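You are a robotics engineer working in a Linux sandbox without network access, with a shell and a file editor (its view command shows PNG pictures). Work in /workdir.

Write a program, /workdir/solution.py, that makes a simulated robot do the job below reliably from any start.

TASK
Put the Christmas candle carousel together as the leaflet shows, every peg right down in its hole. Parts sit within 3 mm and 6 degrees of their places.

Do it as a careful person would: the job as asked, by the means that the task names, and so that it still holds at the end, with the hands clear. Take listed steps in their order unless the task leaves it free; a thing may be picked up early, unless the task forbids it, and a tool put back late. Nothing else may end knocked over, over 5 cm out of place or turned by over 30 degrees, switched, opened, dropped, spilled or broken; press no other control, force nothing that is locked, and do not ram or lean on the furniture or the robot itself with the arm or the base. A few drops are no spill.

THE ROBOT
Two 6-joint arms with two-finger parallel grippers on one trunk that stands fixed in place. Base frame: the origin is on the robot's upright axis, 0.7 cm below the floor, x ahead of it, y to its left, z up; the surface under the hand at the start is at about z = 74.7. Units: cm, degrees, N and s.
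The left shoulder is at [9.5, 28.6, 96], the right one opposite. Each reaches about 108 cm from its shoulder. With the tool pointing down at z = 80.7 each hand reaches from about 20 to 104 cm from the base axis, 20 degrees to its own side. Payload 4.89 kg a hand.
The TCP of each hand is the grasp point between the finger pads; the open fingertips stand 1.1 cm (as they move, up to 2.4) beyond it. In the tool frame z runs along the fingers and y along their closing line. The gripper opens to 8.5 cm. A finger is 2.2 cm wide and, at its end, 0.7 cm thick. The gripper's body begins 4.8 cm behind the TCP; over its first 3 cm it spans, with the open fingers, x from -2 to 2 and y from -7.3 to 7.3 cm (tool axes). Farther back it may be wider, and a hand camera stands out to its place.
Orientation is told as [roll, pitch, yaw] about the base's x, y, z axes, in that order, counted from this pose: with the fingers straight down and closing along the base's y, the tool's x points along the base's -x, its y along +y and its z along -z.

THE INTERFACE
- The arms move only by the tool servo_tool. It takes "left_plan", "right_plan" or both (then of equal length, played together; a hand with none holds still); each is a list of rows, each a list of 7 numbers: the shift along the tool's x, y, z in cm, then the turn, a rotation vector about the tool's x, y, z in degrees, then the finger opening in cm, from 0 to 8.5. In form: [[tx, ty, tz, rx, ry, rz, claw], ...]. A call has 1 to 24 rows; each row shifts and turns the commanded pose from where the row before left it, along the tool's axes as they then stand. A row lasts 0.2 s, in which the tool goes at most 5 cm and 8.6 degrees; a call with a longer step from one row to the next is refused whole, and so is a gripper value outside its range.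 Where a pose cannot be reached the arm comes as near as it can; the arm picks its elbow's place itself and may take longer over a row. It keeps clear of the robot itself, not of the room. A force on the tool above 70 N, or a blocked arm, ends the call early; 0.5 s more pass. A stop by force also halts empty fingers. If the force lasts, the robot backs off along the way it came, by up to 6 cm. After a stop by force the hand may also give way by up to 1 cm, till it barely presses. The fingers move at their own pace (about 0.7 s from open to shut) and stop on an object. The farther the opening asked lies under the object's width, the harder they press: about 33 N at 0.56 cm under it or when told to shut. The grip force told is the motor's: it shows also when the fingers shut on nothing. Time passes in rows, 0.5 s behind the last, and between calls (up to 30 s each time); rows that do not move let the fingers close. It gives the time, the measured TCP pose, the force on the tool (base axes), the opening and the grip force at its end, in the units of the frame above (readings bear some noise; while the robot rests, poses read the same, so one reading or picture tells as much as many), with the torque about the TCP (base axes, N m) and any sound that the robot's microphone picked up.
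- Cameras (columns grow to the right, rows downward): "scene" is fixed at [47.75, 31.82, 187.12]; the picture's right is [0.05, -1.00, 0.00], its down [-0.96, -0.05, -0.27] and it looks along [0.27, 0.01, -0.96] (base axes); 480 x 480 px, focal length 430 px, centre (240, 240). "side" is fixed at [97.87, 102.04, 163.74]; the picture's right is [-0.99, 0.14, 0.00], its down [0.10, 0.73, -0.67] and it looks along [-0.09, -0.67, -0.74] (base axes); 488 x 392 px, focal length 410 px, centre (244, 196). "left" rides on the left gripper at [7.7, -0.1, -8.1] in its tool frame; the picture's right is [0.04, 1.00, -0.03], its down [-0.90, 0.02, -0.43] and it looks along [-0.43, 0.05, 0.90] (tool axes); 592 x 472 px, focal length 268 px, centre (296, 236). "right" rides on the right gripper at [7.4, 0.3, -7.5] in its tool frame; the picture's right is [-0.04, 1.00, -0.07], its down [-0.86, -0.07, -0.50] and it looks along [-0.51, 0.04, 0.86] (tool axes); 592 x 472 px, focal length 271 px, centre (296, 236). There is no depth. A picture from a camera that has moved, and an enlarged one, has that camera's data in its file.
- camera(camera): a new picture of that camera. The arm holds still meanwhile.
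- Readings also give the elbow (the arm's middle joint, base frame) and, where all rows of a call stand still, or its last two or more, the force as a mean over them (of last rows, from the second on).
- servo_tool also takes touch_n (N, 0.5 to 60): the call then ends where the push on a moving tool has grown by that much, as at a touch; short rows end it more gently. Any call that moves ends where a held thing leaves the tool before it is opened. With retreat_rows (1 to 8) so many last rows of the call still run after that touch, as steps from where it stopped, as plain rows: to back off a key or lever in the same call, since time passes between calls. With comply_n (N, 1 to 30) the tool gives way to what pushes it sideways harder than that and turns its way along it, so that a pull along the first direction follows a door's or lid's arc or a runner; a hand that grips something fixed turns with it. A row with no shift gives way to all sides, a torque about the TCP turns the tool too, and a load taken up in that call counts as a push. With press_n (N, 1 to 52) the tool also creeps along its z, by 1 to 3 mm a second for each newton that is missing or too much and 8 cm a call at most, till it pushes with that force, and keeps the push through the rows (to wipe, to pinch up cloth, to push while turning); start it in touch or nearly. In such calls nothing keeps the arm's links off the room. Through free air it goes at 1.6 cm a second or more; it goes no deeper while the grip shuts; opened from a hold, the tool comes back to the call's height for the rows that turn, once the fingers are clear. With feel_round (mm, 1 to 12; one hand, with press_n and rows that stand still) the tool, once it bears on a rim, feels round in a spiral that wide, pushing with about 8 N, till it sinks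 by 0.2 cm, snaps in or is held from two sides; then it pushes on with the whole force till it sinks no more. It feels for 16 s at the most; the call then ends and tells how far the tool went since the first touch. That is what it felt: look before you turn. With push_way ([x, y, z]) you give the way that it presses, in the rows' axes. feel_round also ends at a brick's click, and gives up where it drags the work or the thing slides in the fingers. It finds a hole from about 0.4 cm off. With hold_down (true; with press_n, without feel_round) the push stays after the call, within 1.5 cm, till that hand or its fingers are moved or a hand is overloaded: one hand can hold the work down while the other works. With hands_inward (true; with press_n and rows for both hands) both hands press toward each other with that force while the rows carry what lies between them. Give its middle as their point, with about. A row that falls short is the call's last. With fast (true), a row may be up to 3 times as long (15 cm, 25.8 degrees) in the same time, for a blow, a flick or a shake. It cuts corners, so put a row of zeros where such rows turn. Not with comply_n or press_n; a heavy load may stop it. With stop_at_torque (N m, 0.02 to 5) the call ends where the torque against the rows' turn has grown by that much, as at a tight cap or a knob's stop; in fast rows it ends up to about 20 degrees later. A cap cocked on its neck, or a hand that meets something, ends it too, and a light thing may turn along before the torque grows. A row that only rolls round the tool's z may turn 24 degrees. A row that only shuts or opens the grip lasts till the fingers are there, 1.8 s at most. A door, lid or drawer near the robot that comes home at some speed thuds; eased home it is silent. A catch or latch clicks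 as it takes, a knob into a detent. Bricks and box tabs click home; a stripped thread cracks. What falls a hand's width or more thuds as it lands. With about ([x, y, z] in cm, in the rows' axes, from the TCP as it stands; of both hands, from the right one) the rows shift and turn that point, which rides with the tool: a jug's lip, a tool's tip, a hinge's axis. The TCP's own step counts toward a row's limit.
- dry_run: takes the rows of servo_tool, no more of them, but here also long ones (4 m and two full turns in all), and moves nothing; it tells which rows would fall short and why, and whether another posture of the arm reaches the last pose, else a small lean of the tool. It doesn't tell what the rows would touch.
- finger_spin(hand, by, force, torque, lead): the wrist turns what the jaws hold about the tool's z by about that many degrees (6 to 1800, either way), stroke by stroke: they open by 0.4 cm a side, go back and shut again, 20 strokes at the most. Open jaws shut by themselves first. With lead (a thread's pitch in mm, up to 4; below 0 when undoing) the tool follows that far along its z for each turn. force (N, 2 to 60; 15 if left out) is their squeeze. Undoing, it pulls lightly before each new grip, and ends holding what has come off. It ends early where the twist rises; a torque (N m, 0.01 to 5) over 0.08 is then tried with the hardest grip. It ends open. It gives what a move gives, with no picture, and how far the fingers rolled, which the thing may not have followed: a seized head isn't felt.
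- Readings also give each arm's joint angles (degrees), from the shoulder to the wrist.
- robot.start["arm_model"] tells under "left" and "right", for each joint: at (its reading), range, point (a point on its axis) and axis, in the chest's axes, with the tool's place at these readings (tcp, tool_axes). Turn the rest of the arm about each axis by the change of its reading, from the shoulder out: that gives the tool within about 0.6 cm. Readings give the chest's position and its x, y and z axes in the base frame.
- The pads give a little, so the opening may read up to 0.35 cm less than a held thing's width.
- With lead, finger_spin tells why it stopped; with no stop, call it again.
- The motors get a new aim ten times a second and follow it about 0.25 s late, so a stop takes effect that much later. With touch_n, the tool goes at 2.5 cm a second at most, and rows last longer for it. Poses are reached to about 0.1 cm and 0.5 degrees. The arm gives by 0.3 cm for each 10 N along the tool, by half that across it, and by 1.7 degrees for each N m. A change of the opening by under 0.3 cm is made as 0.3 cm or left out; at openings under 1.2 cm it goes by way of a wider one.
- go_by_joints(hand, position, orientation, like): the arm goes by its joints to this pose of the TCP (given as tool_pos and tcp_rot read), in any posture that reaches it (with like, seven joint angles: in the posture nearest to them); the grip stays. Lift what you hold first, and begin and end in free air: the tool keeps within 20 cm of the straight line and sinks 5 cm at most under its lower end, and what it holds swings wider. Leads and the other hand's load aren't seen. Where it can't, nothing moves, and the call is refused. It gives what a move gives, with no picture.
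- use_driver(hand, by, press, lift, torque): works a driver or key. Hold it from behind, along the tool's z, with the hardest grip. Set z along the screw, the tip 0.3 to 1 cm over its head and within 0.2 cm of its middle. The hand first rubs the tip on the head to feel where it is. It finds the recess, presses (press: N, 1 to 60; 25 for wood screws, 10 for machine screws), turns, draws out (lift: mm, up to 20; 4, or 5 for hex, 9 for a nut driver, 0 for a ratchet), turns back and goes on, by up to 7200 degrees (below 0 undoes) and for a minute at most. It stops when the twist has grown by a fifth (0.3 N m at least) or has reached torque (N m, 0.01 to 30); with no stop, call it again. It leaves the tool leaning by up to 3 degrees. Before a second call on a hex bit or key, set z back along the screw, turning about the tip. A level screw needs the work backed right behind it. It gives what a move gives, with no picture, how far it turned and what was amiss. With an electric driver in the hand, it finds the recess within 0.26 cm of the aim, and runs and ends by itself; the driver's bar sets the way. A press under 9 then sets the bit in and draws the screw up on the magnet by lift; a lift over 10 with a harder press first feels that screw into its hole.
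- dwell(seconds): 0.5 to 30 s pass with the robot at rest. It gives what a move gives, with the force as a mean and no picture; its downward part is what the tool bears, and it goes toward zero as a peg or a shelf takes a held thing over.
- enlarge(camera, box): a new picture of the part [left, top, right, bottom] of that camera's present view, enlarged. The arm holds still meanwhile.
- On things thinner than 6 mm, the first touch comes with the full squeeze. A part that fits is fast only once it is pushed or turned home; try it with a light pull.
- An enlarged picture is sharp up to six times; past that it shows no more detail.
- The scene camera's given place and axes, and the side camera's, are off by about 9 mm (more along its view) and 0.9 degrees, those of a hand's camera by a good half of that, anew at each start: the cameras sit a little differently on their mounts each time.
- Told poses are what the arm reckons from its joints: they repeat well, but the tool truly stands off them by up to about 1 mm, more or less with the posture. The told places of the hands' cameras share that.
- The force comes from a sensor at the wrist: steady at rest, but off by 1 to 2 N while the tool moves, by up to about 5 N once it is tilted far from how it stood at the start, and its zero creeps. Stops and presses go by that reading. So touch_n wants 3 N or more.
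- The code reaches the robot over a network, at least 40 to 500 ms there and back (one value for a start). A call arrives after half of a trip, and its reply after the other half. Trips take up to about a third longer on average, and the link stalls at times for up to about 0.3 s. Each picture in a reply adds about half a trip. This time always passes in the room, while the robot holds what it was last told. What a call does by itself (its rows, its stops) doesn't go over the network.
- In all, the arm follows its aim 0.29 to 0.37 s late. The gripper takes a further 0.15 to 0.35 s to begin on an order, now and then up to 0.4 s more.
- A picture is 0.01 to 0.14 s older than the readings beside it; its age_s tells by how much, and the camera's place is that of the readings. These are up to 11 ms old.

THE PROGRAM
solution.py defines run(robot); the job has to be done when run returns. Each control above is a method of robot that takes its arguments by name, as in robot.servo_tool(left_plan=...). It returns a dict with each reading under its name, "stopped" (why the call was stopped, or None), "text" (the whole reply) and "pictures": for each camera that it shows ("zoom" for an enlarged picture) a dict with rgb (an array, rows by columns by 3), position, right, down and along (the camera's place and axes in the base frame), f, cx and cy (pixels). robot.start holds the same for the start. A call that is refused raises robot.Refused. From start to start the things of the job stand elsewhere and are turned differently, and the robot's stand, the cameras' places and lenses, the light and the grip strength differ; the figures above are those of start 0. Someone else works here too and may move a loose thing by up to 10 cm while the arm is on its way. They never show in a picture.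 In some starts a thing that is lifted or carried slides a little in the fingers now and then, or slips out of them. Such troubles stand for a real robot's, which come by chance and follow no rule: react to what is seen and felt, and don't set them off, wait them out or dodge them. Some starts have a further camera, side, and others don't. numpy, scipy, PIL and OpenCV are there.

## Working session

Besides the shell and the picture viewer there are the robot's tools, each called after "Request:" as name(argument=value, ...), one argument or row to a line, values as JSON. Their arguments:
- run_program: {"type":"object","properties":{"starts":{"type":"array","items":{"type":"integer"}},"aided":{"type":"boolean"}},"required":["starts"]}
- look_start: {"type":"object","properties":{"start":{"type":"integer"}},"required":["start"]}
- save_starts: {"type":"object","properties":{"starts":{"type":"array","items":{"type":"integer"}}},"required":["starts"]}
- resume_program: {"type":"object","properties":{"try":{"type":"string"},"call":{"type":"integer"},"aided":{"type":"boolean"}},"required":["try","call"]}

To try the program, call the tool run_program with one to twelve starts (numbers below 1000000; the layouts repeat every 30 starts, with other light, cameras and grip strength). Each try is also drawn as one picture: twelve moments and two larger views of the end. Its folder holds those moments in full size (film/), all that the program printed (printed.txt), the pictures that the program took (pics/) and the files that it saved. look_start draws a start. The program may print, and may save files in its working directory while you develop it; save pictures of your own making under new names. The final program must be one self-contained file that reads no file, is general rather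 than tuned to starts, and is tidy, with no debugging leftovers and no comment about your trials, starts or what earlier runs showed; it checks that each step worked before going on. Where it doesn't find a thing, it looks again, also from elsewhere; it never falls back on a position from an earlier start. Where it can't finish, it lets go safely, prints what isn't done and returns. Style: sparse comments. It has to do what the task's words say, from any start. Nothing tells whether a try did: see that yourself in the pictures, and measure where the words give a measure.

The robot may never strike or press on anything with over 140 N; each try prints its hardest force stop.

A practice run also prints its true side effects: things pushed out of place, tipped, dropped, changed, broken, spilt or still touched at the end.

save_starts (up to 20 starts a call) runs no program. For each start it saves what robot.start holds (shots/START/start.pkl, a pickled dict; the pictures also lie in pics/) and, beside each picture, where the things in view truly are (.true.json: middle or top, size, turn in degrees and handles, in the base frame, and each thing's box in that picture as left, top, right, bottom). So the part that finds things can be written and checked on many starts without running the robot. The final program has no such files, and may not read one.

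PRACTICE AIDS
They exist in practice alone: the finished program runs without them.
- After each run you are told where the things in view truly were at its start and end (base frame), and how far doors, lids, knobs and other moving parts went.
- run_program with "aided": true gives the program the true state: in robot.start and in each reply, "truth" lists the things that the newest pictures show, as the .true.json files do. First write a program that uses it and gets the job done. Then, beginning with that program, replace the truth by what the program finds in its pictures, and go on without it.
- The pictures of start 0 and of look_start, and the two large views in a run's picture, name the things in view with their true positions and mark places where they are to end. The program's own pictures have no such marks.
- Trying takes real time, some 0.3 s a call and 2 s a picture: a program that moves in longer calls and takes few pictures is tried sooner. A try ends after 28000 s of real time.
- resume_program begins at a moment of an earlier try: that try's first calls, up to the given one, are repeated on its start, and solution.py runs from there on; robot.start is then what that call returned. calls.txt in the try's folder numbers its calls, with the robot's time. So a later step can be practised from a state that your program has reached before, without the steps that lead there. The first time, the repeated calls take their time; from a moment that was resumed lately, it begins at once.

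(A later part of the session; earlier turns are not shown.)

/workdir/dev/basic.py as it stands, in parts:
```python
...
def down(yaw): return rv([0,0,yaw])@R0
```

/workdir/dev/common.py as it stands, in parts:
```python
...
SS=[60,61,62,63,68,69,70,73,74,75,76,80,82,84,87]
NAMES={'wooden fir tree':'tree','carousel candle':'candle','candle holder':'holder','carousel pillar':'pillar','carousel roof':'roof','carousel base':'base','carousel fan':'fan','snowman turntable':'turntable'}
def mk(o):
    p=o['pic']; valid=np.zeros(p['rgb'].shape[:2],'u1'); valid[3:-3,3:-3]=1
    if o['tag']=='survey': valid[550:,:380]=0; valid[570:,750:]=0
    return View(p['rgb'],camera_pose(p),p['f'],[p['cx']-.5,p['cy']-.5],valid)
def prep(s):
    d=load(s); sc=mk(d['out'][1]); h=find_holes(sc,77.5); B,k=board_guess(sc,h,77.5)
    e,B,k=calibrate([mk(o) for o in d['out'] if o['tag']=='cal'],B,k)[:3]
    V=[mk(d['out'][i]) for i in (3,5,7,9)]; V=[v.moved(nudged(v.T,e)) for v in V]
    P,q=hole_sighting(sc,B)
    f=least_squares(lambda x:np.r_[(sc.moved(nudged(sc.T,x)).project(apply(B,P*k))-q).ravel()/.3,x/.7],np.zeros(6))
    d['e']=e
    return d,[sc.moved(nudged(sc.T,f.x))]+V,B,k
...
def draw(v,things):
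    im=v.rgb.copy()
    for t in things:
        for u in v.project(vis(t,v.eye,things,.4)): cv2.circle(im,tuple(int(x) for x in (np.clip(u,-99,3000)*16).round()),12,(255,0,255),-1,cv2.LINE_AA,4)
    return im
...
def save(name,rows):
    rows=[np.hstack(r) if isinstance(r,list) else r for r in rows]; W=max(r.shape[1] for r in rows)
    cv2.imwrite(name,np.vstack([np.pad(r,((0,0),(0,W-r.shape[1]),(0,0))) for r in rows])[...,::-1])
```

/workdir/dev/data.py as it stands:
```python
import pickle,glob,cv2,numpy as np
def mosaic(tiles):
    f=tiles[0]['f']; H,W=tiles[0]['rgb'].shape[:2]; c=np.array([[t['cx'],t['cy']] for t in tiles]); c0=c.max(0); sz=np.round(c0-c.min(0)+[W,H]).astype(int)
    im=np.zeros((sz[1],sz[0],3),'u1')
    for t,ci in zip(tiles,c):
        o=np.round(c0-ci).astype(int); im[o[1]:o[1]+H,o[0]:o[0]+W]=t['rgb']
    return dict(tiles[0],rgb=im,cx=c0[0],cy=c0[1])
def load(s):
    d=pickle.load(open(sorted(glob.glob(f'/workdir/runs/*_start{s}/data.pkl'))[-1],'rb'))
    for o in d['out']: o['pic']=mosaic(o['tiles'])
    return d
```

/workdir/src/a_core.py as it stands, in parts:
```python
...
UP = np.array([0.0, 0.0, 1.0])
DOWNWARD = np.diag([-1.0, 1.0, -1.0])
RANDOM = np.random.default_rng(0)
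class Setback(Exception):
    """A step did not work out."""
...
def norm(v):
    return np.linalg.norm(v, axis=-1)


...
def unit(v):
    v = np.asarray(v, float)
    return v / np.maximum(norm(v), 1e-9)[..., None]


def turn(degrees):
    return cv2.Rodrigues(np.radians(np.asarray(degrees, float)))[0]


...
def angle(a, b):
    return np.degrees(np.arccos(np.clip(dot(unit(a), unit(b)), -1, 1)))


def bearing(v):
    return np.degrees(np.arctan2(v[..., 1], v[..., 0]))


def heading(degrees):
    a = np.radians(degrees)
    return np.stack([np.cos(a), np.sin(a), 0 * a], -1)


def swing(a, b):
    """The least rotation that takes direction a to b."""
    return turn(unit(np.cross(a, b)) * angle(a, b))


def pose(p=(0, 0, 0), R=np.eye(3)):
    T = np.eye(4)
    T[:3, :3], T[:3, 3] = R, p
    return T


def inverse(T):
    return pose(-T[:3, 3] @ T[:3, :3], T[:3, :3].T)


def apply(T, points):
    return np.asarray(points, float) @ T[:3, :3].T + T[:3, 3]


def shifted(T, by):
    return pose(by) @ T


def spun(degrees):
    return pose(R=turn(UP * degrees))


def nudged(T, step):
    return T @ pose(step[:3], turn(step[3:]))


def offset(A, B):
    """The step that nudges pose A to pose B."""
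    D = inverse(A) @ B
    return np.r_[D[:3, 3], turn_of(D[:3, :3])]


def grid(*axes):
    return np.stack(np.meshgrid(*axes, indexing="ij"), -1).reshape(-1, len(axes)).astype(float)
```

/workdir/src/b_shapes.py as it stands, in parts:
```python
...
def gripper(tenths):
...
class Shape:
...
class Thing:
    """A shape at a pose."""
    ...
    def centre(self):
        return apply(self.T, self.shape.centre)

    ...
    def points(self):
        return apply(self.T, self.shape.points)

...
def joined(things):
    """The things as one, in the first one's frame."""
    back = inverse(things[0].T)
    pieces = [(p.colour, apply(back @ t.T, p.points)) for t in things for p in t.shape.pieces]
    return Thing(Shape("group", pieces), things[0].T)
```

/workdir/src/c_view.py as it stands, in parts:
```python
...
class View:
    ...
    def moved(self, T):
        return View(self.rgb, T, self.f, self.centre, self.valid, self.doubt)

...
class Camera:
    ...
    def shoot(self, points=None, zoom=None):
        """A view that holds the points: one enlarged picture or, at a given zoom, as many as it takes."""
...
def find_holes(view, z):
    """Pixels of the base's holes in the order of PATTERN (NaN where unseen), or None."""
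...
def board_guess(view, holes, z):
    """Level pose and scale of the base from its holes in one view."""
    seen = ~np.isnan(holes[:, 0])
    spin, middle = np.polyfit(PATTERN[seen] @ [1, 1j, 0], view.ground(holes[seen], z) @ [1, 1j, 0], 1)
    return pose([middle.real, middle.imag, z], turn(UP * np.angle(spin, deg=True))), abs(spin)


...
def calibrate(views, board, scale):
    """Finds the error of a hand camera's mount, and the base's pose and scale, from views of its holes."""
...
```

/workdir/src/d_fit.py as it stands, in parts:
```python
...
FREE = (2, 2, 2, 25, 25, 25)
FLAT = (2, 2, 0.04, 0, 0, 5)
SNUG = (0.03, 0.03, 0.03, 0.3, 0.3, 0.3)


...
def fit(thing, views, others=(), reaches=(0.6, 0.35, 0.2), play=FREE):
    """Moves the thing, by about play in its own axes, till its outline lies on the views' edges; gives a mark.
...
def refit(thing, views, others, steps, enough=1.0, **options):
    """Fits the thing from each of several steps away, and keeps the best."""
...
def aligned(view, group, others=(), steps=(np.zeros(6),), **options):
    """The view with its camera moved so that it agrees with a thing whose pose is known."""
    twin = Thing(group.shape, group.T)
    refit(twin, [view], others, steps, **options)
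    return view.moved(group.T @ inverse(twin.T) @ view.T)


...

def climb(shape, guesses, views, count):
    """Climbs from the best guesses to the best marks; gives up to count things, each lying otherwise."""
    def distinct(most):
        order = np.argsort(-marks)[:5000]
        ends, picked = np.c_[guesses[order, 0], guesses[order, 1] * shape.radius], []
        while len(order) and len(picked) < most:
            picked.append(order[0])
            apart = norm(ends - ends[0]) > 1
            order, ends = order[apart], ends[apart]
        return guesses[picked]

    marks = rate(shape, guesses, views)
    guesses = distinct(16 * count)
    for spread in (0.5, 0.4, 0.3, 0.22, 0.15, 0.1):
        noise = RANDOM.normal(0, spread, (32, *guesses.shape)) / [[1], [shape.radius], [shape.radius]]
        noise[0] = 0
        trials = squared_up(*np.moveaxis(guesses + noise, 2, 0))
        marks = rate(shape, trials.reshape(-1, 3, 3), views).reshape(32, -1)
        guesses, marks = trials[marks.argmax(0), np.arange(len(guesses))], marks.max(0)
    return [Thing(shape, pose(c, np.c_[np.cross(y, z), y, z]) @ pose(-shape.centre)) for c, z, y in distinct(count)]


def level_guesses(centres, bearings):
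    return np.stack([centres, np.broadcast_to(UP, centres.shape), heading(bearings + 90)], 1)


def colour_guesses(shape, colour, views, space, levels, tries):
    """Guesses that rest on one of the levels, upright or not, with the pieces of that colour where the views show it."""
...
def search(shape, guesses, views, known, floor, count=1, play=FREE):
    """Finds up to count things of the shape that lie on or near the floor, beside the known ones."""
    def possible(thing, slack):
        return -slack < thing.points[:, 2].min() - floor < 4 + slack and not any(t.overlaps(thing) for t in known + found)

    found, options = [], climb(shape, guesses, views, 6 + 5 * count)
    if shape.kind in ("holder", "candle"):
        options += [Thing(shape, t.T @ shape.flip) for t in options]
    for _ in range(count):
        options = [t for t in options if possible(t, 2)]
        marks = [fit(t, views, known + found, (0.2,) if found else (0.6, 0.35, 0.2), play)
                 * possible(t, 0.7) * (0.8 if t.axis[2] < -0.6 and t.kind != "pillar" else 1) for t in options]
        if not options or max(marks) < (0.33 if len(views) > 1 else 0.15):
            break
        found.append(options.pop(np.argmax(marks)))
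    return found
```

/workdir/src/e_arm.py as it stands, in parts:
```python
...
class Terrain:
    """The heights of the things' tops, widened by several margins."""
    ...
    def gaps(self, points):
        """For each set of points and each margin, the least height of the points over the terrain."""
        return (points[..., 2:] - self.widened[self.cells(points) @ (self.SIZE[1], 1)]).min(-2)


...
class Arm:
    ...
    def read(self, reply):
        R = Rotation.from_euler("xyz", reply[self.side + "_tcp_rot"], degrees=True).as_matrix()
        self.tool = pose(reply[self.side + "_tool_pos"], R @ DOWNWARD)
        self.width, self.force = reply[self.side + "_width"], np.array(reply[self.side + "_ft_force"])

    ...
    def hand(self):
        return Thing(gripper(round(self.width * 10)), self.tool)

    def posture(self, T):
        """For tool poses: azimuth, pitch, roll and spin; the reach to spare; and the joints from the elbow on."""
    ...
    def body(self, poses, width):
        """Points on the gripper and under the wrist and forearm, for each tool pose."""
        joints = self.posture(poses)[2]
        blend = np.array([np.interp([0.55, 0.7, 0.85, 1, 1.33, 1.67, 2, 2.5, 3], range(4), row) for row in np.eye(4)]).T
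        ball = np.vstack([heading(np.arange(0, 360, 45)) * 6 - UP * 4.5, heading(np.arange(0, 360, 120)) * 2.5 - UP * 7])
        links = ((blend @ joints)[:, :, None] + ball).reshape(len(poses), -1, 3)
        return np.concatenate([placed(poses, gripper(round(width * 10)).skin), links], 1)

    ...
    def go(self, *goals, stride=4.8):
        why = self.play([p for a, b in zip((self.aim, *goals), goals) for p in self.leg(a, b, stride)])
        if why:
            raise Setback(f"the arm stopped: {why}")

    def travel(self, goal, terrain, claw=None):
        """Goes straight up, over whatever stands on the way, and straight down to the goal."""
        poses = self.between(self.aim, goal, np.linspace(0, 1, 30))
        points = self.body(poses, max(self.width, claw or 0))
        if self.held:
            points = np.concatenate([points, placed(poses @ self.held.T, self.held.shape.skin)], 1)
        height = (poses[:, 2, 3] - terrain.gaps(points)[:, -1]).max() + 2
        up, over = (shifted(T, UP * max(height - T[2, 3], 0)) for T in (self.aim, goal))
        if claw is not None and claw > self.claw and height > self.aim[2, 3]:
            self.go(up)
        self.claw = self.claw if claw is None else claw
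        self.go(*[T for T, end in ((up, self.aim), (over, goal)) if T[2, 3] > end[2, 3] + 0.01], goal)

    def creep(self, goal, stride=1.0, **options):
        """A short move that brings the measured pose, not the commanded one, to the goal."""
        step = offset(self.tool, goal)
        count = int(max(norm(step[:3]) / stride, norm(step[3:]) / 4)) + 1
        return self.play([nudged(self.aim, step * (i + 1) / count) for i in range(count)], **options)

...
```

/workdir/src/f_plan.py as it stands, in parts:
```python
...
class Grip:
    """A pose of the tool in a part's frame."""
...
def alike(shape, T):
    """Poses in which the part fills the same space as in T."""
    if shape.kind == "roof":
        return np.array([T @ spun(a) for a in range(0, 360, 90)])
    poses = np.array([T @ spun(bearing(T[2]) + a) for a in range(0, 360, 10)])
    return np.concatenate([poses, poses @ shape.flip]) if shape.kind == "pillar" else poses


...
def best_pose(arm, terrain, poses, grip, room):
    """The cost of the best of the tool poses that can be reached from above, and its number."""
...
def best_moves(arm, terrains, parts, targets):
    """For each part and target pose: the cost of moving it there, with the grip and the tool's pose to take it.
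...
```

```bash
cd /workdir && cat > src/g_bench.py <<'E'
# ---------------------------------------------------------------- what lies on the table

# The leaflet's steps: where on the base each kind of part goes, how high its foot ends, and how far it slides in.
STEPS = {"turntable": (HOLES["turntable"], -1.01, 1.01), "pillar": (HOLES["pillar"], -0.96, 0.96),
         "tree": (HOLES["tree"], -0.96, 0.96), "holder": (HOLES["holder"], -0.96, 0.96),
         "candle": (HOLES["holder"], 0.41, 1.32), "roof": ([(0, 0)], 10.08, 5.56), "fan": ([(0, 0)], 13.7, 1.94)}
PLACES = [(kind, (*at, height)) for kind, (holes, height, _) in STEPS.items() for at in holes]
TELLTALES = {"roof": "red", "fan": "red", "turntable": "red", "tree": "green", "candle": "red", "holder": "brass", "pillar": "wood"}


class Bench:
    """The things on the table as last seen."""

    def __init__(self, board, scale):
        self.scale = scale
        self.shapes = {kind: Shape(kind, pieces, scale) for kind, pieces in SHAPES.items()}
        self.base = Thing(self.shapes["base"], board)
        self.mat = self.leaflet = None
        self.loose, self.seated, self.groups = [], {}, {}

    @property
    def floor(self):
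        return self.mat.T[2, 3] - 1.15 * self.scale

    @property
    def mounted(self):
        return [Thing(self.shapes[kind], self.base.T @ T) for (kind, _), T in self.seated.items()]

    @property
    def fixtures(self):
        return [t for t in (self.base, self.mat, self.leaflet) if t]

    @property
    def things(self):
        return self.fixtures + self.mounted + self.loose

    @property
    def carousel(self):
        key = frozenset(self.seated)
        if key not in self.groups:
            self.groups = {key: joined([self.base] + self.mounted).shape}
        return Thing(self.groups[key], self.base.T)

    @property
    def open_places(self):
        return [place for place in PLACES if place not in self.seated]

    def seat(self, place):
        return pose(np.multiply(place[1], self.scale))

    def find_mat(self, views):
        centres = self.base.T[:3, 3] + RANDOM.uniform([-17, -17, -1.4], [17, 17, -1.2], (150000, 3))
        guesses = level_guesses(centres, RANDOM.uniform(0, 360, len(centres)))
        found = search(self.shapes["mat"], guesses, views, [], self.base.T[2, 3] - 5, play=FLAT)
        if not found:
            raise Setback("the mat is not found")
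        self.mat = found[0]

    def find_leaflet(self, views):
        centres = apply(self.mat.T, RANDOM.uniform([-60, -55, 12.2], [30, -18, 12.4], (120000, 3)))
        guesses = level_guesses(centres, bearing(self.mat.T[:3, 0]) + RANDOM.normal(0, 20, len(centres)))
        found = search(Shape("leaflet", LEAFLET), guesses, views, [], self.floor - 1, play=FLAT)
        self.leaflet = found[0] if found else self.leaflet

    def find_base(self, views, others=()):
        """Follows the base, also if it has been shifted."""
        carousel, others = self.carousel, [*others, *self.loose]
        fit(carousel, views, others, play=(2, 2, 0.5, 3, 3, 5))
        if carousel.support < 0.4:
            centres = self.base.centre + RANDOM.uniform([-14, -14, 0], [14, 14, 0], (60000, 3))
            guesses = level_guesses(centres, bearing(self.base.T[:3, 0]) + RANDOM.uniform(-45, 45, len(centres)))
            for base in climb(self.base.shape, guesses, views, 4, True):
                other = Thing(carousel.shape, base.T)
                carousel = other if fit(other, views, others) > carousel.mark else carousel
        if carousel.support < 0.25:
            raise Setback("the base is not found")
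        self.base.T = levelled(carousel.T) if angle(carousel.axis, UP) < 1 else carousel.T

    def find_parts(self, views):
        """Keeps the parts that still show where they were, looks for the others, and tells seated from loose."""
        parts = self.mounted + self.loose
        for part in parts:
            fit(part, views, self.fixtures + parts, play=FREE if part in self.loose else (0.1, 0.1, 0.3, 2, 2, 25))
        parts = [p for p in parts if (p.mark > 0.5 if p in self.loose else p.support > 0.25 or p.shown < 0.4)]
        space = apply(self.mat.T, grid(np.arange(-62, 62, 0.5), np.arange(-36, 32, 0.5), np.arange(-0.5, 5, 0.8)))
        levels = self.floor + np.array([0, 0, 1.15, 1.15, 1.35, 3.07]) * self.scale
        for kind, colour in TELLTALES.items():
            missing = len(STEPS[kind][0]) - sum(part.kind == kind for part in parts)
            if missing:
                free = space[Terrain(self.fixtures[2:] + [p for p in parts if p.T[2, 3] < self.floor + 9], 0).height(space) == 0]
                guesses = colour_guesses(self.shapes[kind], colour, views, free, levels, 300000 if kind == "pillar" else 50000)
                parts += search(self.shapes[kind], guesses, views, self.fixtures + parts, self.floor, missing)
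        self.loose, self.seated = [], {}
        for part in parts:
            place = next((place for place in self.open_places if self.holds(place, part)), None)
            if place:
                spin = bearing((inverse(self.base.T) @ part.T)[:3, 0]) * (part.kind == "fan")
                self.seated[place] = self.seat(place) @ spun(spin)
            else:
                self.loose.append(part)

    def holds(self, place, part):
        ideal = Thing(part.shape, self.base.T @ self.seat(place))
        tilt = angle(ideal.axis, part.axis)
        return place[0] == part.kind and norm(ideal.centre - part.centre) < 0.55 and (tilt < 8 or part.kind == "pillar" and tilt > 172)

    def check(self, views, hand):
        """Makes sure that whatever the views show well is still where it was."""
        things = self.things
        for thing in things:
            if thing.kind in TELLTALES or thing is self.base:
                twin = Thing(thing.shape, thing.T)
                fit(twin, views, [t for t in things if t is not thing] + [hand], (0.3,), (0.15, 0.15, 0.15, 1, 1, 1))
                if twin.shown > 0.6 and twin.support < 0.15:
                    raise Setback(f"the {thing.kind} is no longer where it was")


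E
cat > src/h_job.py <<'E'
# ---------------------------------------------------------------- the job

PARKED = pose((36, 66, 108), DOWNWARD)
LOOKOUT, WATCHED = np.array([38.0, -34.0, 107.0]), np.array([68.0, 18.0, 88.0])
# Survey views in the mat's frame: the point looked at, the eye, and the hand's turn.
SURVEY = (((15, -4, 0), (8, 26, 42), -88), ((-25, -4, 0), (-20, 24, 42), -88), ((-25, -4, 0), (-48, 4, 44), -28),
          ((18, 0, 0), (-12, -4, 42), -48), ((-22, 0, 0), (-6, -6, 46), -158))
# Views round the base, for finding the camera's error: bearing, distance, height, and the hand's turn.
CIRCUIT = ((90, 19, 33, -90), (180, 6, 34, -150), (180, 26, 31, 0), (-130, 20, 34, 100))
HOPS = [np.zeros(3), *heading(np.array([0, 180, 60, 240, 120, 300])) * 0.22]


def around(point, radius):
    return point + grid([-radius, radius], [-radius, radius], [0])


class Job:
    def __init__(self, robot):
        self.arm, self.helper = Arm(robot, "left"), Arm(robot, "right")
        self.wrist = Camera(robot, "left", self.arm)
        self.observer = Camera(robot, "right", self.helper, 0.06)
        self.scene = Camera(robot, "scene", doubt=0.06)
        self.bench = None

    def terrain(self, without=None):
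        return Terrain([t for t in self.bench.things + [self.helper.hand] if t is not without], self.bench.floor)

    def look_from(self, target, eye, yaw, terrain):
        """Takes the hand's camera as near to the eye point as is free and within reach."""
        for _ in range(80):
            R = swing(-UP, target - eye) @ turn(UP * yaw) @ DOWNWARD @ turn([0, 12, 0])
            goal = pose(eye - R @ self.wrist.mount[:3, 3], R)
            angles, spare, _ = self.arm.posture(goal)
            if spare < 1:
                eye = eye - heading(angles[0])
            elif abs(angles[3]) > 160:
                yaw -= 10 * np.sign(angles[3])
            elif terrain.gaps(self.arm.body(goal[None], 8.5))[0, -1] < 2:
                eye = eye + UP
            else:
                return self.arm.travel(goal, terrain, 8.5)
        raise Setback("there is no free point of view")

    def overviews(self, terrain, each=lambda: None):
        """Views of the whole table from the hand's camera, never twice from quite the same places."""
        mat, views = self.bench.mat.T, []
        for target, eye, yaw in SURVEY:
            self.look_from(apply(mat, target), apply(mat, eye + RANDOM.uniform(-3, 3, 3) * [1, 1, 0]), yaw + bearing(mat[:3, 0]), terrain)
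            views.append(self.wrist.shoot(zoom=2))
            each()
        return views

    def work_area(self):
        return apply(self.bench.mat.T, grid([-54, 50], [-24, 24], [-1, 14]))

    def get_acquainted(self):
        """Finds everything for the first time and corrects the three cameras by the base's holes."""
        guess = 77.5
        ahead = unit(WATCHED - LOOKOUT)
        right = unit(np.cross(UP, ahead))
        self.helper.go(pose(LOOKOUT, np.c_[right, np.cross(ahead, right), ahead]) @ inverse(self.observer.mount))
        self.arm.travel(PARKED, Terrain([], guess + 16))
        self.wrist.error = self.scene.error = self.observer.error = np.eye(4)
        top = self.scene.shoot(zoom=3)
        holes = find_holes(top, guess)
        if holes is None:
            raise Setback("the base is not found")
        rough = self.bench = Bench(*board_guess(top, holes, guess))
        rough.find_mat([top])
        rough.find_leaflet([top])
        above_all = Terrain(rough.fixtures + [self.helper.hand], guess + (17 if rough.leaflet else 25))
        middle, close_ups = rough.base.T[:3, 3], []

        def close_up():
            close_ups.append(self.wrist.shoot(apply(rough.base.T, around(0, 10.5))))

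        views = self.overviews(above_all, close_up)
        outward = bearing(middle - self.arm.shoulder)
        for way, distance, height, yaw in CIRCUIT:
            self.look_from(middle, middle + heading(outward + way) * distance + UP * height, outward + yaw, above_all)
            close_up()
        self.wrist.error, board, scale = calibrate(close_ups, rough.base.T, rough.scale)
        bench = self.bench = Bench(board, scale)
        drift = levelled(board) @ inverse(rough.base.T)
        views = [view.moved(view.T @ self.wrist.error) for view in views]
        bench.mat = Thing(bench.shapes["mat"], drift @ rough.mat.T)
        fit(bench.mat, views, [bench.base], (1.5, 1, 0.6, 0.35, 0.2), (2, 2, 1, 0, 0, 5))
        wide = (1.2, 0.8, 0.5, 0.3, 0.2)
        views.append(aligned(top.moved(drift @ top.T), joined(bench.fixtures), reaches=wide))
        bench.find_leaflet(views)
        side = self.observer.shoot(self.work_area(), 3)
        views.append(aligned(side, joined([bench.mat, bench.base]), steps=grid([0], [0, -1, 1], [0, -1, 1], [0], [0], [0]),
                             reaches=wide[1:], play=(0.5, 1, 1, 0.5, 0.5, 0.5)))
        bench.find_parts(views)
        everything = joined(bench.things)
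        for camera, raw, view in ((self.scene, top, views[-2]), (self.observer, side, views[-1])):
            camera.error = inverse(raw.T) @ aligned(view, everything).T

    def survey(self):
        bench = self.bench
        self.arm.travel(PARKED, self.terrain())
        views = [self.scene.shoot(self.work_area(), 3), self.observer.shoot(self.work_area(), 3)]
        views += self.overviews(Terrain(bench.things + [self.helper.hand], bench.floor + 22))
        bench.find_base(views)
        bench.find_parts(views)

    # ------------------------------------------------------------ taking a part

    def choose(self, parts, targets):
        """The part to move next and the number of its target, so that the hard parts keep the easy targets."""
        costs, moves = best_moves(self.arm, [self.terrain(part) for part in parts] + [self.terrain()], parts, targets)
        pairs = [pair for pair in zip(*linear_sum_assignment(np.minimum(costs, 100))) if pair in moves]
        if not pairs:
            return None
        i, j = min(pairs, key=lambda pair: costs[pair] - 0.1 * norm(targets[pair[1]][:3, 3] - self.arm.shoulder))
        return parts[i], j, moves[i, j][1] @ moves[i, j][0].T

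    def take(self, part, target, likely):
        """Looks at the part twice and grips it in a way that suits the target; gives the grip."""
        arm, bench, terrain = self.arm, self.bench, self.terrain()
        aside = unit(likely[:3, 1] * [1, 1, 0])
        aside *= 1 if aside @ (arm.shoulder - part.centre) > 0 else -1
        eye = part.centre + (0.55 * aside + 0.83 * UP) * (22 + part.shape.radius)
        self.look_from(part.centre, eye, arm.posture(likely)[0] @ [1, 0, 0, 1], terrain)
        views = [self.wrist.shoot(around(part.centre, 9)), self.observer.shoot(np.vstack([t.points for t in [bench.carousel] + bench.loose]))]
        bench.check(views, arm.hand)
        fit(part, views, bench.things + [arm.hand])
        moves = best_moves(arm, [self.terrain(part)] * 2, [part], [target])[1]
        if part.support < 0.3 or not moves:
            raise Setback(f"the {part.kind} does not lie as expected")
        grip, part.T = moves[0, 0]
        goal = part.T @ grip.T
        hover = min(part.points[:, 2].max() - apply(goal, gripper(round(grip.width * 10)).points)[:, 2].min(), 5) + 1
        arm.travel(shifted(goal, UP * hover), terrain, grip.width + ROOM_TO_TAKE)
        views.append(self.wrist.shoot(np.vstack([part.points, around(part.centre, 4)])))
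        fit(part, views, bench.things)
        twin = Thing(part.shape, part.T)
        fit(twin, views[-1:], [t for t in bench.things if t is not part], (0.25,), (0.1, 0.1, 0.1, 1, 1, 1))
        if twin.shown > 0.15 and twin.support < 0.25:
            raise Setback(f"the {part.kind} is no longer where it was")
        goal = part.T @ grip.T
        arm.creep(shifted(goal, UP * (hover - 0.4)))
        if arm.creep(goal, 0.5, touch_n=6):
            if arm.tool[2, 3] > goal[2, 3] + 0.4:
                raise Setback("the fingers met something")
            arm.creep(shifted(arm.tool, UP * 0.15))
        arm.grip(max(grip.width - 0.8, 0))
        if abs(arm.width - grip.width + 0.1) > 0.3 + 0.05 * grip.width:
            arm.grip(max(grip.width, arm.width) + ROOM_TO_TAKE)
            raise Setback(f"the fingers missed the {part.kind}")
        bench.loose.remove(part)
        arm.held = Thing(part.shape, inverse(arm.tool) @ part.T)
        return grip

    # ------------------------------------------------------------ putting it in

    def measure(self, fixture, spot):
        """Finds the fixture, and the held part in the fingers, anew."""
        arm, bench = self.arm, self.bench
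        group = bench.carousel if fixture is bench.base else Thing(fixture.shape, fixture.T)
        shown = np.vstack([apply(arm.tool, arm.held.points), around(spot, 7)])
        near, side = self.wrist.shoot(shown), self.observer.shoot(shown)
        part = Thing(arm.held.shape, arm.tool @ arm.held.T)
        fit(group, [near], bench.loose + [part], play=(0.3, 0.3, 0.04, 0, 0, 1))
        if group.shown > 0.03 and group.support < 0.3 and fixture is bench.base:
            bench.find_base([self.observer.shoot(self.work_area(), 3), self.wrist.shoot()], [part, arm.hand])
            return
        fixture.T = group.T
        side = aligned(side, group, bench.loose + [part, arm.hand], reaches=(0.4, 0.2), play=(0.15, 0.15, 0.15, 0, 0, 0))
        others = bench.loose + [group, arm.hand]
        slides = [offset(part.T @ pose(part.shape.centre), nudged(arm.tool, step) @ arm.held.T @ pose(part.shape.centre))
                  for step in grid([0, -0.6, 0.6], [0], [0, 0.7, -0.7], [0], [0, -10, 10], [0])]
        refit(part, [near, side], others, slides, 0.5, play=(0.5, 0.1, 0.5, 0.7, 10, 1) if part.kind in ROUND else FREE)
        if part.support < 0.2:
            raise Setback(f"the {part.kind} is not seen in the fingers")
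        arm.held.T = inverse(arm.tool) @ part.T

    def line_up(self, grip, fixture, seat, height):
        """Brings the held part to that height over its seat; gives the seat, turned as suits the hand."""
        arm = self.arm
        for _ in range(4):
            terrain, poses = self.terrain(), alike(arm.held.shape, fixture.T @ seat)
            held = Grip(inverse(arm.held.T), grip.width, 0, 0)
            cost, k = best_pose(arm, terrain, shifted(poses @ held.T, UP * 0.15), held, ROOM_TO_LEAVE)
            if np.isinf(cost):
                break
            turned = inverse(fixture.T) @ poses[k]
            arm.travel(self.tool_over(fixture, turned, UP * height), terrain)
            self.measure(fixture, apply(fixture.T, seat[:3, 3] * [1, 1, 0]))
            miss = offset(arm.tool, self.tool_over(fixture, turned, UP * height))
            if norm(miss[:3]) < 0.6 and norm(miss[3:]) < 5:
                return turned
        raise Setback(f"the {arm.held.kind} can't be lined up as it is held")

    def tool_over(self, fixture, seat, shift):
        return fixture.T @ shifted(seat, shift) @ inverse(self.arm.held.T)

    def press_in(self, fixture, seat, depth, hops):
        """Lowers the held part till it stops, at each hop in turn; tells whether it went right down."""
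        arm = self.arm

        def lower(hop, force):
            arm.creep(self.tool_over(fixture, seat, hop - UP * (0.3 + 0.03 * force)), 0.25, touch_n=force)
            return (inverse(fixture.T) @ arm.tool @ arm.held.T)[2, 3] - seat[2, 3]

        left = depth
        for hop in hops:
            arm.creep(self.tool_over(fixture, seat, hop + UP * (left + 0.4)))
            left = lower(hop, 6)
            if 0.2 < left < min(depth, 1.3) - 0.4:
                left = lower(hop, 20)
            if left < 0.25:
                return True
        return False

    def put_in(self, grip, fixture, seat, depth):
        arm, kind = self.arm, self.arm.held.kind
        for hops in (HOPS[:1], HOPS, HOPS):
            turned = self.line_up(grip, fixture, seat, depth + 1.3)
            if self.press_in(fixture, turned, depth, hops):
                self.let_go()
                return turned
            arm.creep(self.tool_over(fixture, turned, UP * (depth + 1.3)))
        raise Setback(f"the {kind} does not go in")

    def let_go(self):
        arm = self.arm
        arm.grip(min(arm.width + ROOM_TO_LEAVE, 8.5))
        arm.held = None

    def add_part(self):
        bench = self.bench
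        kind = bench.open_places[0][0]
        places = [place for place in bench.open_places if place[0] == kind]
        parts = [part for part in bench.loose if part.kind == kind]
        if not parts:
            raise Setback(f"a {kind} is not found")
        choice = self.choose(parts, [bench.base.T @ bench.seat(place) for place in places])
        if not choice:
            raise Setback(f"no {kind} can be gripped")
        part, j, likely = choice
        seat = bench.seat(places[j])
        grip = self.take(part, bench.base.T @ seat, likely)
        bench.seated[places[j]] = self.put_in(grip, bench.base, seat, STEPS[kind][2] * bench.scale)

    def work(self):
        self.get_acquainted()
        for _ in range(3):
            try:
                while self.bench.open_places:
                    self.add_part()
            except Setback as setback:
                print("Looking again:", setback)
                if self.arm.held:
                    self.let_go()
            self.survey()
            if not self.bench.open_places:
                break
        self.arm.travel(PARKED, self.terrain())


def run(robot):
    Job(robot).work()
E
python3 - <<'E'
s=open('src/a_core.py').read()
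s=s.replace('''def nudged''','''def levelled(T):
    return pose(T[:3, 3], swing(T[:3, 2], UP) @ T[:3, :3])


def nudged''')
open('src/a_core.py','w').write(s)
s=open('src/d_fit.py').read()
s=s.replace("def climb(shape, guesses, views, count):","def climb(shape, guesses, views, count, level):").replace("        noise[0] = 0\n","        noise[0] = 0\n        if level:\n            noise[..., 1, :] = noise[..., 2] = 0\n").replace("6 + 5 * count)","6 + 5 * count, play is FLAT)").replace("SNUG = (0.03, 0.03, 0.03, 0.3, 0.3, 0.3)\n","")
open('src/d_fit.py','w').write(s)
s=open('src/e_arm.py').read()
s=s.replace('''straight down to the goal."""
''','''straight down to the goal."""
        step = offset(self.aim, goal)
        if norm(step[:3]) < 1 and norm(step[3:]) < 5 and claw is None:
            return self.go(goal)
''')
open('src/e_arm.py','w').write(s)
s=open('dev/common.py').read()
s=s.replace("v.moved(nudged(v.T,e))","v.moved(v.T@e)")
open('dev/common.py','w').write(s)
E
cat > dev/log.py <<'E'


# ======== dev logging
import time as _t, pickle as _p, os as _os, traceback as _tb, sys as _sys
np.set_printoptions(suppress=True,linewidth=200,precision=2)
_S=dict(n=0,t=0,v=0,f=None,t0=_t.time(),depth=0,truth=None,recent=[])
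def _log(*a):
    if _S['f'] is None: _S['f']=open('log.txt','w')
    print('[%d %.0f %.0f]'%(_S['n'],_S['t'],_t.time()-_S['t0']),*a,file=_S['f'],flush=True)
class _R:
    def __init__(s,r): s._r=r; s.start=r.start; s.Refused=r.Refused
    def __getattr__(s,name):
        def f(**k):
            o=getattr(s._r,name)(**k); _S['n']+=1; _S['t']=o.get('time_s') or _S['t']
            if o.get('truth'): _S['truth']=o['truth']
            if name=='servo_tool' and (o['stopped'] or len(k)>1): _log('   servo',{a:b for a,b in k.items() if 'plan' not in a},(o['stopped'] or '')[:70],'F',o['left_ft_force'],'w',o['left_width'])
            return o
        return f
def _d(x):
    if isinstance(x,Thing): return '%s@%s t%.0f'%(x.kind,x.centre.round(1),angle(x.axis,UP))
    if isinstance(x,Grip): return 'grip(lean %.0f c%.1f cost%.1f)'%(angle(x.T[:3,2],-UP),x.contact,x.cost)
    if isinstance(x,(bool,np.bool_,str,type(None))): return str(x)
    return ''
def _wrap(cls,name,after=None):
    old=getattr(cls,name)
    def f(self,*a,**k):
        _log(name,*[_d(x) for x in a])
        try: r=old(self,*a,**k)
        except Setback as e:
            if not hasattr(e,'told'): e.told=1; _log('!! SETBACK',e)
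            raise
        if after: after(self,r,*a)
        return r
    setattr(cls,name,f)
_shoot=Camera.shoot
def _sh(self,*a,**k):
    v=_shoot(self,*a,**k); _S['v']+=1; _os.makedirs('views',exist_ok=True); n=_S['v']; _S['recent']=[x for x in _S['recent'][-20:]]+[(v.rgb,n)]
    j=_S['job']; b=j.bench
    _p.dump(dict(jpg=cv2.imencode('.jpg',v.rgb,[cv2.IMWRITE_JPEG_QUALITY,97,cv2.IMWRITE_JPEG_SAMPLING_FACTOR,cv2.IMWRITE_JPEG_SAMPLING_FACTOR_444])[1],valid=cv2.imencode('.png',v.valid)[1],T=v.T,f=v.f,centre=v.centre,doubt=v.doubt,cam=self.name,error=self.error,call=_S['n'],tool=j.arm.tool,width=j.arm.width,truth=_S['truth'],
       scale=b and b.scale,things=b and [(t.kind,t.T) for t in b.things],seated=b and b.seated,held=j.arm.held and (j.arm.held.kind,j.arm.held.T)),open('views/%03d.pkl'%n,'wb'))
    return v
Camera.shoot=_sh
def _ids(views): return [next((n for r,n in _S['recent'] if r is v.rgb),0) for v in views]
def _fitlog(name):
    old=globals()[name]
    def f(thing,views,*a,**k):
        who=_sys._getframe(1).f_code.co_name; T0=thing.T; c0=thing.centre; r=old(thing,views,*a,**k)
        if who in('take','measure','get_acquainted','find_base','aligned','examine') or (who=='check' and thing.shown>.3 and thing.support<.3):
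            _log('   fit',who,thing.kind,_ids(views),'d',thing.centre-c0,offset(T0,thing.T)[3:].round(1),'sup %.2f shown %.2f'%(thing.support,thing.shown))
            _p.dump((_S['n'],who,thing.kind,thing.T,_ids(views),[v.T for v in views]),open('fits.pkl','ab'))
        return r
    globals()[name]=f
_fitlog('fit'); _fitlog('refit')
_wrap(Bench,'find_parts',lambda s,r,V:(_log('   views',_ids(V),'scale %.3f'%s.scale,_d(s.base),'mat z %.2f'%s.mat.T[2,3],'seated',len(s.seated),'loose',len(s.loose),'; '.join('%s m%.2f'%(_d(t),t.mark) for t in s.loose)),_p.dump(dict(scale=s.scale,ids=_ids(V),Ts=[v.T for v in V],things=[(t.kind,t.T) for t in s.things],seated=s.seated),open('survey%d.pkl'%_S['n'],'wb'))))
_wrap(Job,'take',lambda s,r,*a:_log('   ->',_d(r),'w',s.arm.width,'q',s.arm.posture(s.arm.tool)[0].round()))
_wrap(Job,'press_in',lambda s,r,fx,seat,*a:_log('   ->',r,'off',(inverse(fx.T)@s.arm.tool@s.arm.held.T)[:3,3]-seat[:3,3],'q',s.arm.posture(s.arm.tool)[0].round()))
for _n in ('survey','move_base','relay','set_down','park'):
    if hasattr(Job,_n): _wrap(Job,_n)
_init=Job.__init__
def _ji(s,r): _S['job']=s; _init(s,r)
Job.__init__=_ji
_run=run
def run(robot):
    _p.dump({k:v for k,v in robot.start.items()},open('start.pkl','wb'))
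    try: _run(_R(robot))
    except Exception: _log(_tb.format_exc()); print(_tb.format_exc()[-400:])
    _log('end cpu %.0f'%_t.process_time())
E
cat > build.sh <<'E'
#!/bin/sh
cd /workdir; cat src/*.py > solution.py; [ "$1" = final ] || cat dev/log.py $@ >> solution.py; python3 -c "import solution"; wc -l solution.py
E
chmod +x build.sh; ./build.sh; df -h /workdir | tail -1
cat > dev/t5.py <<'E'
from common import *
class RB: pass
for s in list(map(int,sys.argv[1:])) or SS:
    d,V,B,k=prep(s); r=RB(); r.start=d['start']; J=Job(r); t0=time.time()
    sc=mk(d['out'][1]); rough=Bench(*board_guess(sc,find_holes(sc,77.5),77.5)); rough.find_mat([sc]); rough.find_leaflet([sc]); t1=time.time()
    b=J.bench=Bench(B,k); drift=levelled(B)@inverse(rough.base.T); b.mat=Thing(b.shapes['mat'],drift@rough.mat.T); T0=b.mat.T
    V=V[1:]; fit(b.mat,V,[b.base],(1.5,1,.6,.35,.2),(2,2,1,0,0,5)); wide=(1.2,.8,.5,.3,.2)
    V.append(aligned(sc.moved(drift@sc.T),joined(b.fixtures),reaches=wide)); b.find_leaflet(V); side=mk(d['out'][19]); t2=time.time()
    V.append(aligned(side,joined([b.mat,b.base]),steps=grid([0],[0,-1,1],[0,-1,1],[0],[0],[0]),reaches=wide[1:],play=(.5,1,1,.5,.5,.5))); t3=time.time()
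    b.find_parts(V); t4=time.time(); ev=joined(b.things); s2=aligned(V[-1],ev); t5=time.time()
    print(s,'mat %.2f %.2f leaf %.2f'%(rough.mat.support,b.mat.support,rough.leaflet.support),offset(T0,b.mat.T)[:3],'obs',apply(V[-1].T@inverse(s2.T),B[:3,3])-B[:3,3],len(b.loose),'min mark %.2f'%min(t.mark for t in b.loose),np.diff([t0,t1,t2,t3,t4,t5]).round())
    for t in d['start']['truth']:
        n=NAMES[t['name']]; f=min([x for x in b.things if x.kind==n],key=lambda f:norm(f.centre-t['centre'])); a=angle(f.axis,UP)
        if n=='pillar': a=min(a,180-a)
        if norm(f.centre-t['centre'])>.35 or abs(a-t['tilt'])>5: print('    ',n,f.centre-t['centre'],'%.0f'%a,t['tilt'],'%.2f'%f.mark)
    pickle.dump(dict(scale=k,things=[(t.kind,t.T) for t in b.things],seated={}),open(f'dev/lay{s%30}.pkl','wb'))
    save('v/a.png',[draw(s2,b.things)])
E
python3 dev/t5.py
```

```text
1363 solution.py
/dev/vda        252G  2.6G   79G   4% /
60 mat 0.68 0.63 leaf 0.92 [-0.04 -0.06 -0.19] obs [-0.04 -0.09  0.04] 19 min mark 0.54 [ 1.  2.  1. 17.  0.]
61 mat 0.53 0.58 leaf 0.63 [ 0.02  0.01 -0.04] obs [ 0.   -0.04  0.02] 19 min mark 0.53 [ 1.  2.  1. 17.  0.]
62 mat 0.59 0.57 leaf 0.64 [ 0.03  0.06 -0.09] obs [ 0.01  0.02 -0.01] 19 min mark 0.42 [ 1.  2.  1. 17.  0.]
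63 mat 0.69 0.64 leaf 0.52 [0.05 0.08 0.03] obs [-0.02 -0.05  0.02] 19 min mark 0.57 [ 2.  2.  1. 18.  0.]
68 mat 0.65 0.55 leaf 0.65 [-0.03 -0.02  0.15] obs [ 0.04  0.04 -0.06] 19 min mark 0.50 [ 2.  2.  1. 16.  0.]
69 mat 0.55 0.51 leaf 0.76 [ 0.01  0.01 -0.06] obs [-0.05 -0.09  0.02] 19 min mark 0.42 [ 2.  3.  1. 15.  0.]
70 mat 0.36 0.60 leaf 0.82 [ 0.5  -0.58  0.16] obs [ 0.06  0.07 -0.02] 19 min mark 0.52 [ 2.  3.  1. 15.  0.]
73 mat 0.63 0.66 leaf 0.93 [0.05 0.07 0.03] obs [-0.05 -0.1   0.04] 19 min mark 0.57 [ 2.  2.  1. 17.  0.]
74 mat 0.60 0.57 leaf 0.57 [0.01 0.01 0.01] obs [ 0.04  0.1  -0.06] 19 min mark 0.48 [ 2.  2.  1. 17.  0.]
75 mat 0.64 0.66 leaf 0.58 [0.1  0.03 0.07] obs [-0.   -0.01  0.  ] 19 min mark 0.61 [ 2.  2.  1. 16.  0.]
76 mat 0.55 0.58 leaf 0.63 [ 0.05  0.06 -0.11] obs [ 0.18  0.22 -0.09] 19 min mark 0.37 [ 2.  2.  1. 16.  0.]
80 mat 0.48 0.57 leaf 0.76 [-0.22 -0.02 -0.09] obs [-0.01 -0.01  0.01] 19 min mark 0.50 [ 2.  2.  1. 19.  0.]
82 mat 0.64 0.55 leaf 0.88 [ 0.06  0.02 -0.13] obs [ 0.01  0.01 -0.  ] 19 min mark 0.50 [ 2.  2.  1. 17.  0.]
84 mat 0.71 0.62 leaf 0.57 [-0.09  0.05 -0.01] obs [ 0.02 -0.    0.01] 19 min mark 0.54 [ 2.  2.  1. 16.  0.]
87 mat 0.61 0.59 leaf 0.49 [ 0.03 -0.11 -0.22] obs [-0.14 -0.3   0.14] 19 min mark 0.48 [ 2.  2.  1. 17.  0.]
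```

Request:
run_program(
  starts=[91,93,103,105],
  aided=true,
)

```text
start 91: the program ran to its end; ended at 175 s after 183 calls; force stops 0; side effects: none; picture: runs/008_start91/film.png
truly, at the start (base frame, cm): carousel fan middle [102.0, 66.4, 78.1], turned 112.0 degrees; carousel roof middle [82.6, 54.2, 76.9], turned -22.0 degrees; snowman turntable middle [97.7, 42.8, 84.2], turned -127.0 degrees; carousel base middle [79.7, 34.2, 76.6], turned -132.0 degrees; carousel pillar middle [73.2, 17.6, 82.0], turned -166.0 degrees; candle holder middle [72.8, 50.5, 77.0], turned -50.0 degrees; carousel candle middle [68.1, 22.2, 78.9], turned 3.0 degrees; wooden fir tree middle [67.2, 42.4, 78.8], turned 127.0 degrees; carousel pillar middle [68.6, 12.5, 82.0], turned -132.0 degrees; candle holder middle [59.1, 18.4, 76.8], turned 151.0 degrees; carousel candle middle [63.5, 17.1, 78.9], turned -144.0 degrees; wooden fir tree middle [65.5, 30.6, 78.8], turned 76.0 degrees; carousel pillar middle [63.9, 7.4, 82.0], turned 93.0 degrees; candle holder middle [45.9, 27.0, 75.6], turned 159.0 degrees; carousel candle middle [58.9, 12.1, 78.9], turned -23.0 degrees; wooden fir tree middle [63.0, 40.3, 78.8], turned -100.0 degrees
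truly, at the end (base frame, cm): carousel fan middle [102.0, 66.4, 78.1], turned 112.0 degrees; carousel roof middle [82.6, 54.2, 76.9], turned -22.0 degrees; snowman turntable middle [97.7, 42.8, 84.2], turned -127.0 degrees; carousel base middle [79.7, 34.2, 76.6], turned -132.0 degrees; carousel pillar middle [73.2, 17.6, 82.0], turned -166.0 degrees; candle holder middle [72.8, 50.5, 77.0], turned -50.0 degrees; carousel candle middle [68.1, 22.2, 78.9], turned 3.0 degrees; wooden fir tree middle [67.2, 42.4, 78.8], turned 127.0 degrees; carousel pillar middle [68.6, 12.5, 82.0], turned -132.0 degrees; candle holder middle [59.1, 18.4, 76.8], turned 151.0 degrees; carousel candle middle [63.5, 17.1, 78.9], turned -144.0 degrees; wooden fir tree middle [65.5, 30.6, 78.8], turned 76.0 degrees; carousel pillar middle [63.9, 7.4, 82.0], turned 93.0 degrees; candle holder middle [45.9, 27.0, 75.6], turned 159.0 degrees; carousel candle middle [58.9, 12.1, 78.9], turned -23.0 degrees; wooden fir tree middle [63.0, 40.3, 78.8], turned -100.0 degrees
Looking again: the fingers met something
Looking again: the fingers met something
Looking again: the fingers met something

start 93: the program ran to its end; ended at 264 s after 192 calls; force stops 0; side effects: none; picture: runs/008_start93/film.png
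truly, at the start (base frame, cm): carousel fan middle [104.6, 53.8, 77.6], turned 179.0 degrees; carousel roof middle [70.5, 50.1, 76.5], turned -148.0 degrees; snowman turntable middle [94.7, 37.4, 82.3], turned 47.0 degrees; carousel base middle [77.0, 33.6, 76.2], turned -127.0 degrees; carousel pillar middle [70.6, 16.4, 81.3], turned -44.0 degrees; candle holder middle [48.3, 15.2, 76.3], turned -58.0 degrees; carousel candle middle [65.5, 20.6, 78.4], turned 46.0 degrees; wooden fir tree middle [58.1, 32.7, 78.3], turned 170.0 degrees; carousel pillar middle [66.4, 11.3, 81.3], turned -129.0 degrees; candle holder middle [47.6, 28.1, 75.2], turned -8.0 degrees; carousel candle middle [61.3, 15.5, 78.4], turned -129.0 degrees; wooden fir tree middle [64.2, 42.2, 78.3], turned 16.0 degrees; carousel pillar middle [59.5, 6.5, 81.1], turned -175.0 degrees; candle holder middle [43.2, 22.9, 75.2], turned 29.0 degrees; carousel candle middle [55.5, 12.0, 78.4], turned -44.0 degrees; wooden fir tree middle [40.8, 10.9, 78.3], turned 15.0 degrees
truly, at the end (base frame, cm): carousel fan middle [104.6, 53.8, 77.6], turned 179.0 degrees; carousel roof middle [70.5, 50.1, 76.5], turned -148.0 degrees; snowman turntable middle [94.7, 37.4, 82.3], turned 47.0 degrees; carousel base middle [77.0, 33.6, 76.2], turned -127.0 degrees; carousel pillar middle [70.6, 16.4, 81.3], turned -44.0 degrees; candle holder middle [48.3, 15.2, 76.3], turned -58.0 degrees; carousel candle middle [65.5, 20.6, 78.4], turned 46.0 degrees; wooden fir tree middle [58.1, 32.7, 78.3], turned 170.0 degrees; carousel pillar middle [66.4, 11.3, 81.3], turned -129.0 degrees; candle holder middle [47.6, 28.1, 75.2], turned -8.0 degrees; carousel candle middle [61.3, 15.5, 78.4], turned -129.0 degrees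; wooden fir tree middle [64.2, 42.2, 78.3], turned 16.0 degrees; carousel pillar middle [59.5, 6.5, 81.1], turned -175.0 degrees; candle holder middle [43.2, 22.9, 75.2], turned 29.0 degrees; carousel candle middle [55.5, 12.0, 78.4], turned -44.0 degrees; wooden fir tree middle [40.8, 10.9, 78.3], turned 15.0 degrees
Looking again: the fingers met something
Looking again: the fingers met something
Looking again: the fingers met something

start 103: the program ran to its end; ended at 208 s after 183 calls; force stops 0; side effects: none; picture: runs/008_start103/film.png
truly, at the start (base frame, cm): carousel fan middle [109.1, 59.9, 78.3], turned -163.0 degrees; carousel roof middle [88.1, 56.2, 77.2], turned -14.0 degrees; snowman turntable middle [94.7, 41.8, 84.5], turned 103.0 degrees; carousel base middle [79.4, 32.7, 76.9], turned -133.0 degrees; carousel pillar middle [74.2, 14.3, 82.0], turned -116.0 degrees; candle holder middle [40.2, 21.0, 76.1], turned -108.0 degrees; carousel candle middle [67.6, 20.9, 79.1], turned -113.0 degrees; wooden fir tree middle [65.9, 23.8, 79.0], turned -146.0 degrees; carousel pillar middle [65.7, 12.4, 82.0], turned 167.0 degrees; candle holder middle [71.6, 44.3, 77.3], turned 167.0 degrees; carousel candle middle [62.8, 15.9, 79.1], turned 52.0 degrees; wooden fir tree middle [50.5, 31.1, 75.8], turned 44.0 degrees; carousel pillar middle [63.1, 6.2, 82.2], turned -70.0 degrees; candle holder middle [50.1, 16.8, 77.3], turned -83.0 degrees; carousel candle middle [55.7, 11.4, 79.1], turned 159.0 degrees; wooden fir tree middle [64.8, 39.0, 79.0], turned 168.0 degrees
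truly, at the end (base frame, cm): carousel fan middle [109.1, 59.9, 78.3], turned -163.0 degrees; carousel roof middle [88.1, 56.2, 77.2], turned -14.0 degrees; snowman turntable middle [94.7, 41.8, 84.5], turned 103.0 degrees; carousel base middle [79.4, 32.7, 76.9], turned -133.0 degrees; carousel pillar middle [74.2, 14.3, 82.0], turned -116.0 degrees; candle holder middle [40.2, 21.0, 76.1], turned -108.0 degrees; carousel candle middle [67.6, 20.9, 79.1], turned -113.0 degrees; wooden fir tree middle [65.9, 23.8, 79.0], turned -146.0 degrees; carousel pillar middle [65.7, 12.4, 82.0], turned 167.0 degrees; candle holder middle [71.6, 44.3, 77.3], turned 167.0 degrees; carousel candle middle [62.8, 15.9, 79.1], turned 52.0 degrees; wooden fir tree middle [50.5, 31.1, 75.8], turned 44.0 degrees; carousel pillar middle [63.1, 6.2, 82.2], turned -70.0 degrees; candle holder middle [50.1, 16.8, 77.3], turned -83.0 degrees; carousel candle middle [55.7, 11.4, 79.1], turned 159.0 degrees; wooden fir tree middle [64.8, 39.0, 79.0], turned 168.0 degrees
Looking again: the fingers met something
Looking again: the fingers met something
Looking again: the fingers met something

start 105: the program ran to its end; ended at 260 s after 183 calls; force stops 0; side effects: none; picture: runs/008_start105/film.png
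truly, at the start (base frame, cm): carousel fan middle [106.1, 55.6, 77.9], turned 96.0 degrees; carousel roof middle [84.7, 55.9, 76.7], turned -148.0 degrees; snowman turntable middle [93.9, 40.4, 83.8], turned -163.0 degrees; carousel base middle [80.5, 31.4, 76.4], turned -142.0 degrees; carousel pillar middle [72.9, 15.2, 81.5], turned 47.0 degrees; candle holder middle [75.0, 50.4, 75.4], turned -167.0 degrees; carousel candle middle [69.9, 18.2, 78.7], turned -138.0 degrees; wooden fir tree middle [43.9, 26.1, 75.3], turned 35.0 degrees; carousel pillar middle [69.9, 8.6, 81.7], turned -79.0 degrees; candle holder middle [39.3, 9.1, 75.4], turned 144.0 degrees; carousel candle middle [65.1, 13.4, 78.7], turned -8.0 degrees; wooden fir tree middle [65.1, -9.3, 75.9], turned -146.0 degrees; carousel pillar middle [62.5, 5.3, 81.5], turned -18.0 degrees; candle holder middle [53.9, -5.2, 75.7], turned -126.0 degrees; carousel candle middle [60.3, 8.7, 78.7], turned 57.0 degrees; wooden fir tree middle [61.8, 31.6, 78.6], turned -73.0 degrees
truly, at the end (base frame, cm): carousel fan middle [106.1, 55.6, 77.9], turned 96.0 degrees; carousel roof middle [84.7, 55.9, 76.7], turned -148.0 degrees; snowman turntable middle [93.9, 40.4, 83.8], turned -163.0 degrees; carousel base middle [80.5, 31.4, 76.4], turned -142.0 degrees; carousel pillar middle [72.9, 15.1, 81.5], turned 47.0 degrees; candle holder middle [75.0, 50.4, 75.4], turned -167.0 degrees; carousel candle middle [69.9, 18.2, 78.7], turned -138.0 degrees; wooden fir tree middle [43.9, 26.1, 75.3], turned 35.0 degrees; carousel pillar middle [69.9, 8.6, 81.7], turned -79.0 degrees; candle holder middle [39.3, 9.1, 75.4], turned 144.0 degrees; carousel candle middle [65.1, 13.4, 78.7], turned -8.0 degrees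; wooden fir tree middle [65.1, -9.3, 75.9], turned -146.0 degrees; carousel pillar middle [62.5, 5.3, 81.5], turned -18.0 degrees; candle holder middle [53.9, -5.2, 75.7], turned -126.0 degrees; carousel candle middle [60.3, 8.7, 78.7], turned 57.0 degrees; wooden fir tree middle [61.8, 31.6, 78.6], turned -73.0 degrees
Looking again: the fingers met something
Looking again: the fingers met something
Looking again: the fingers met something
```

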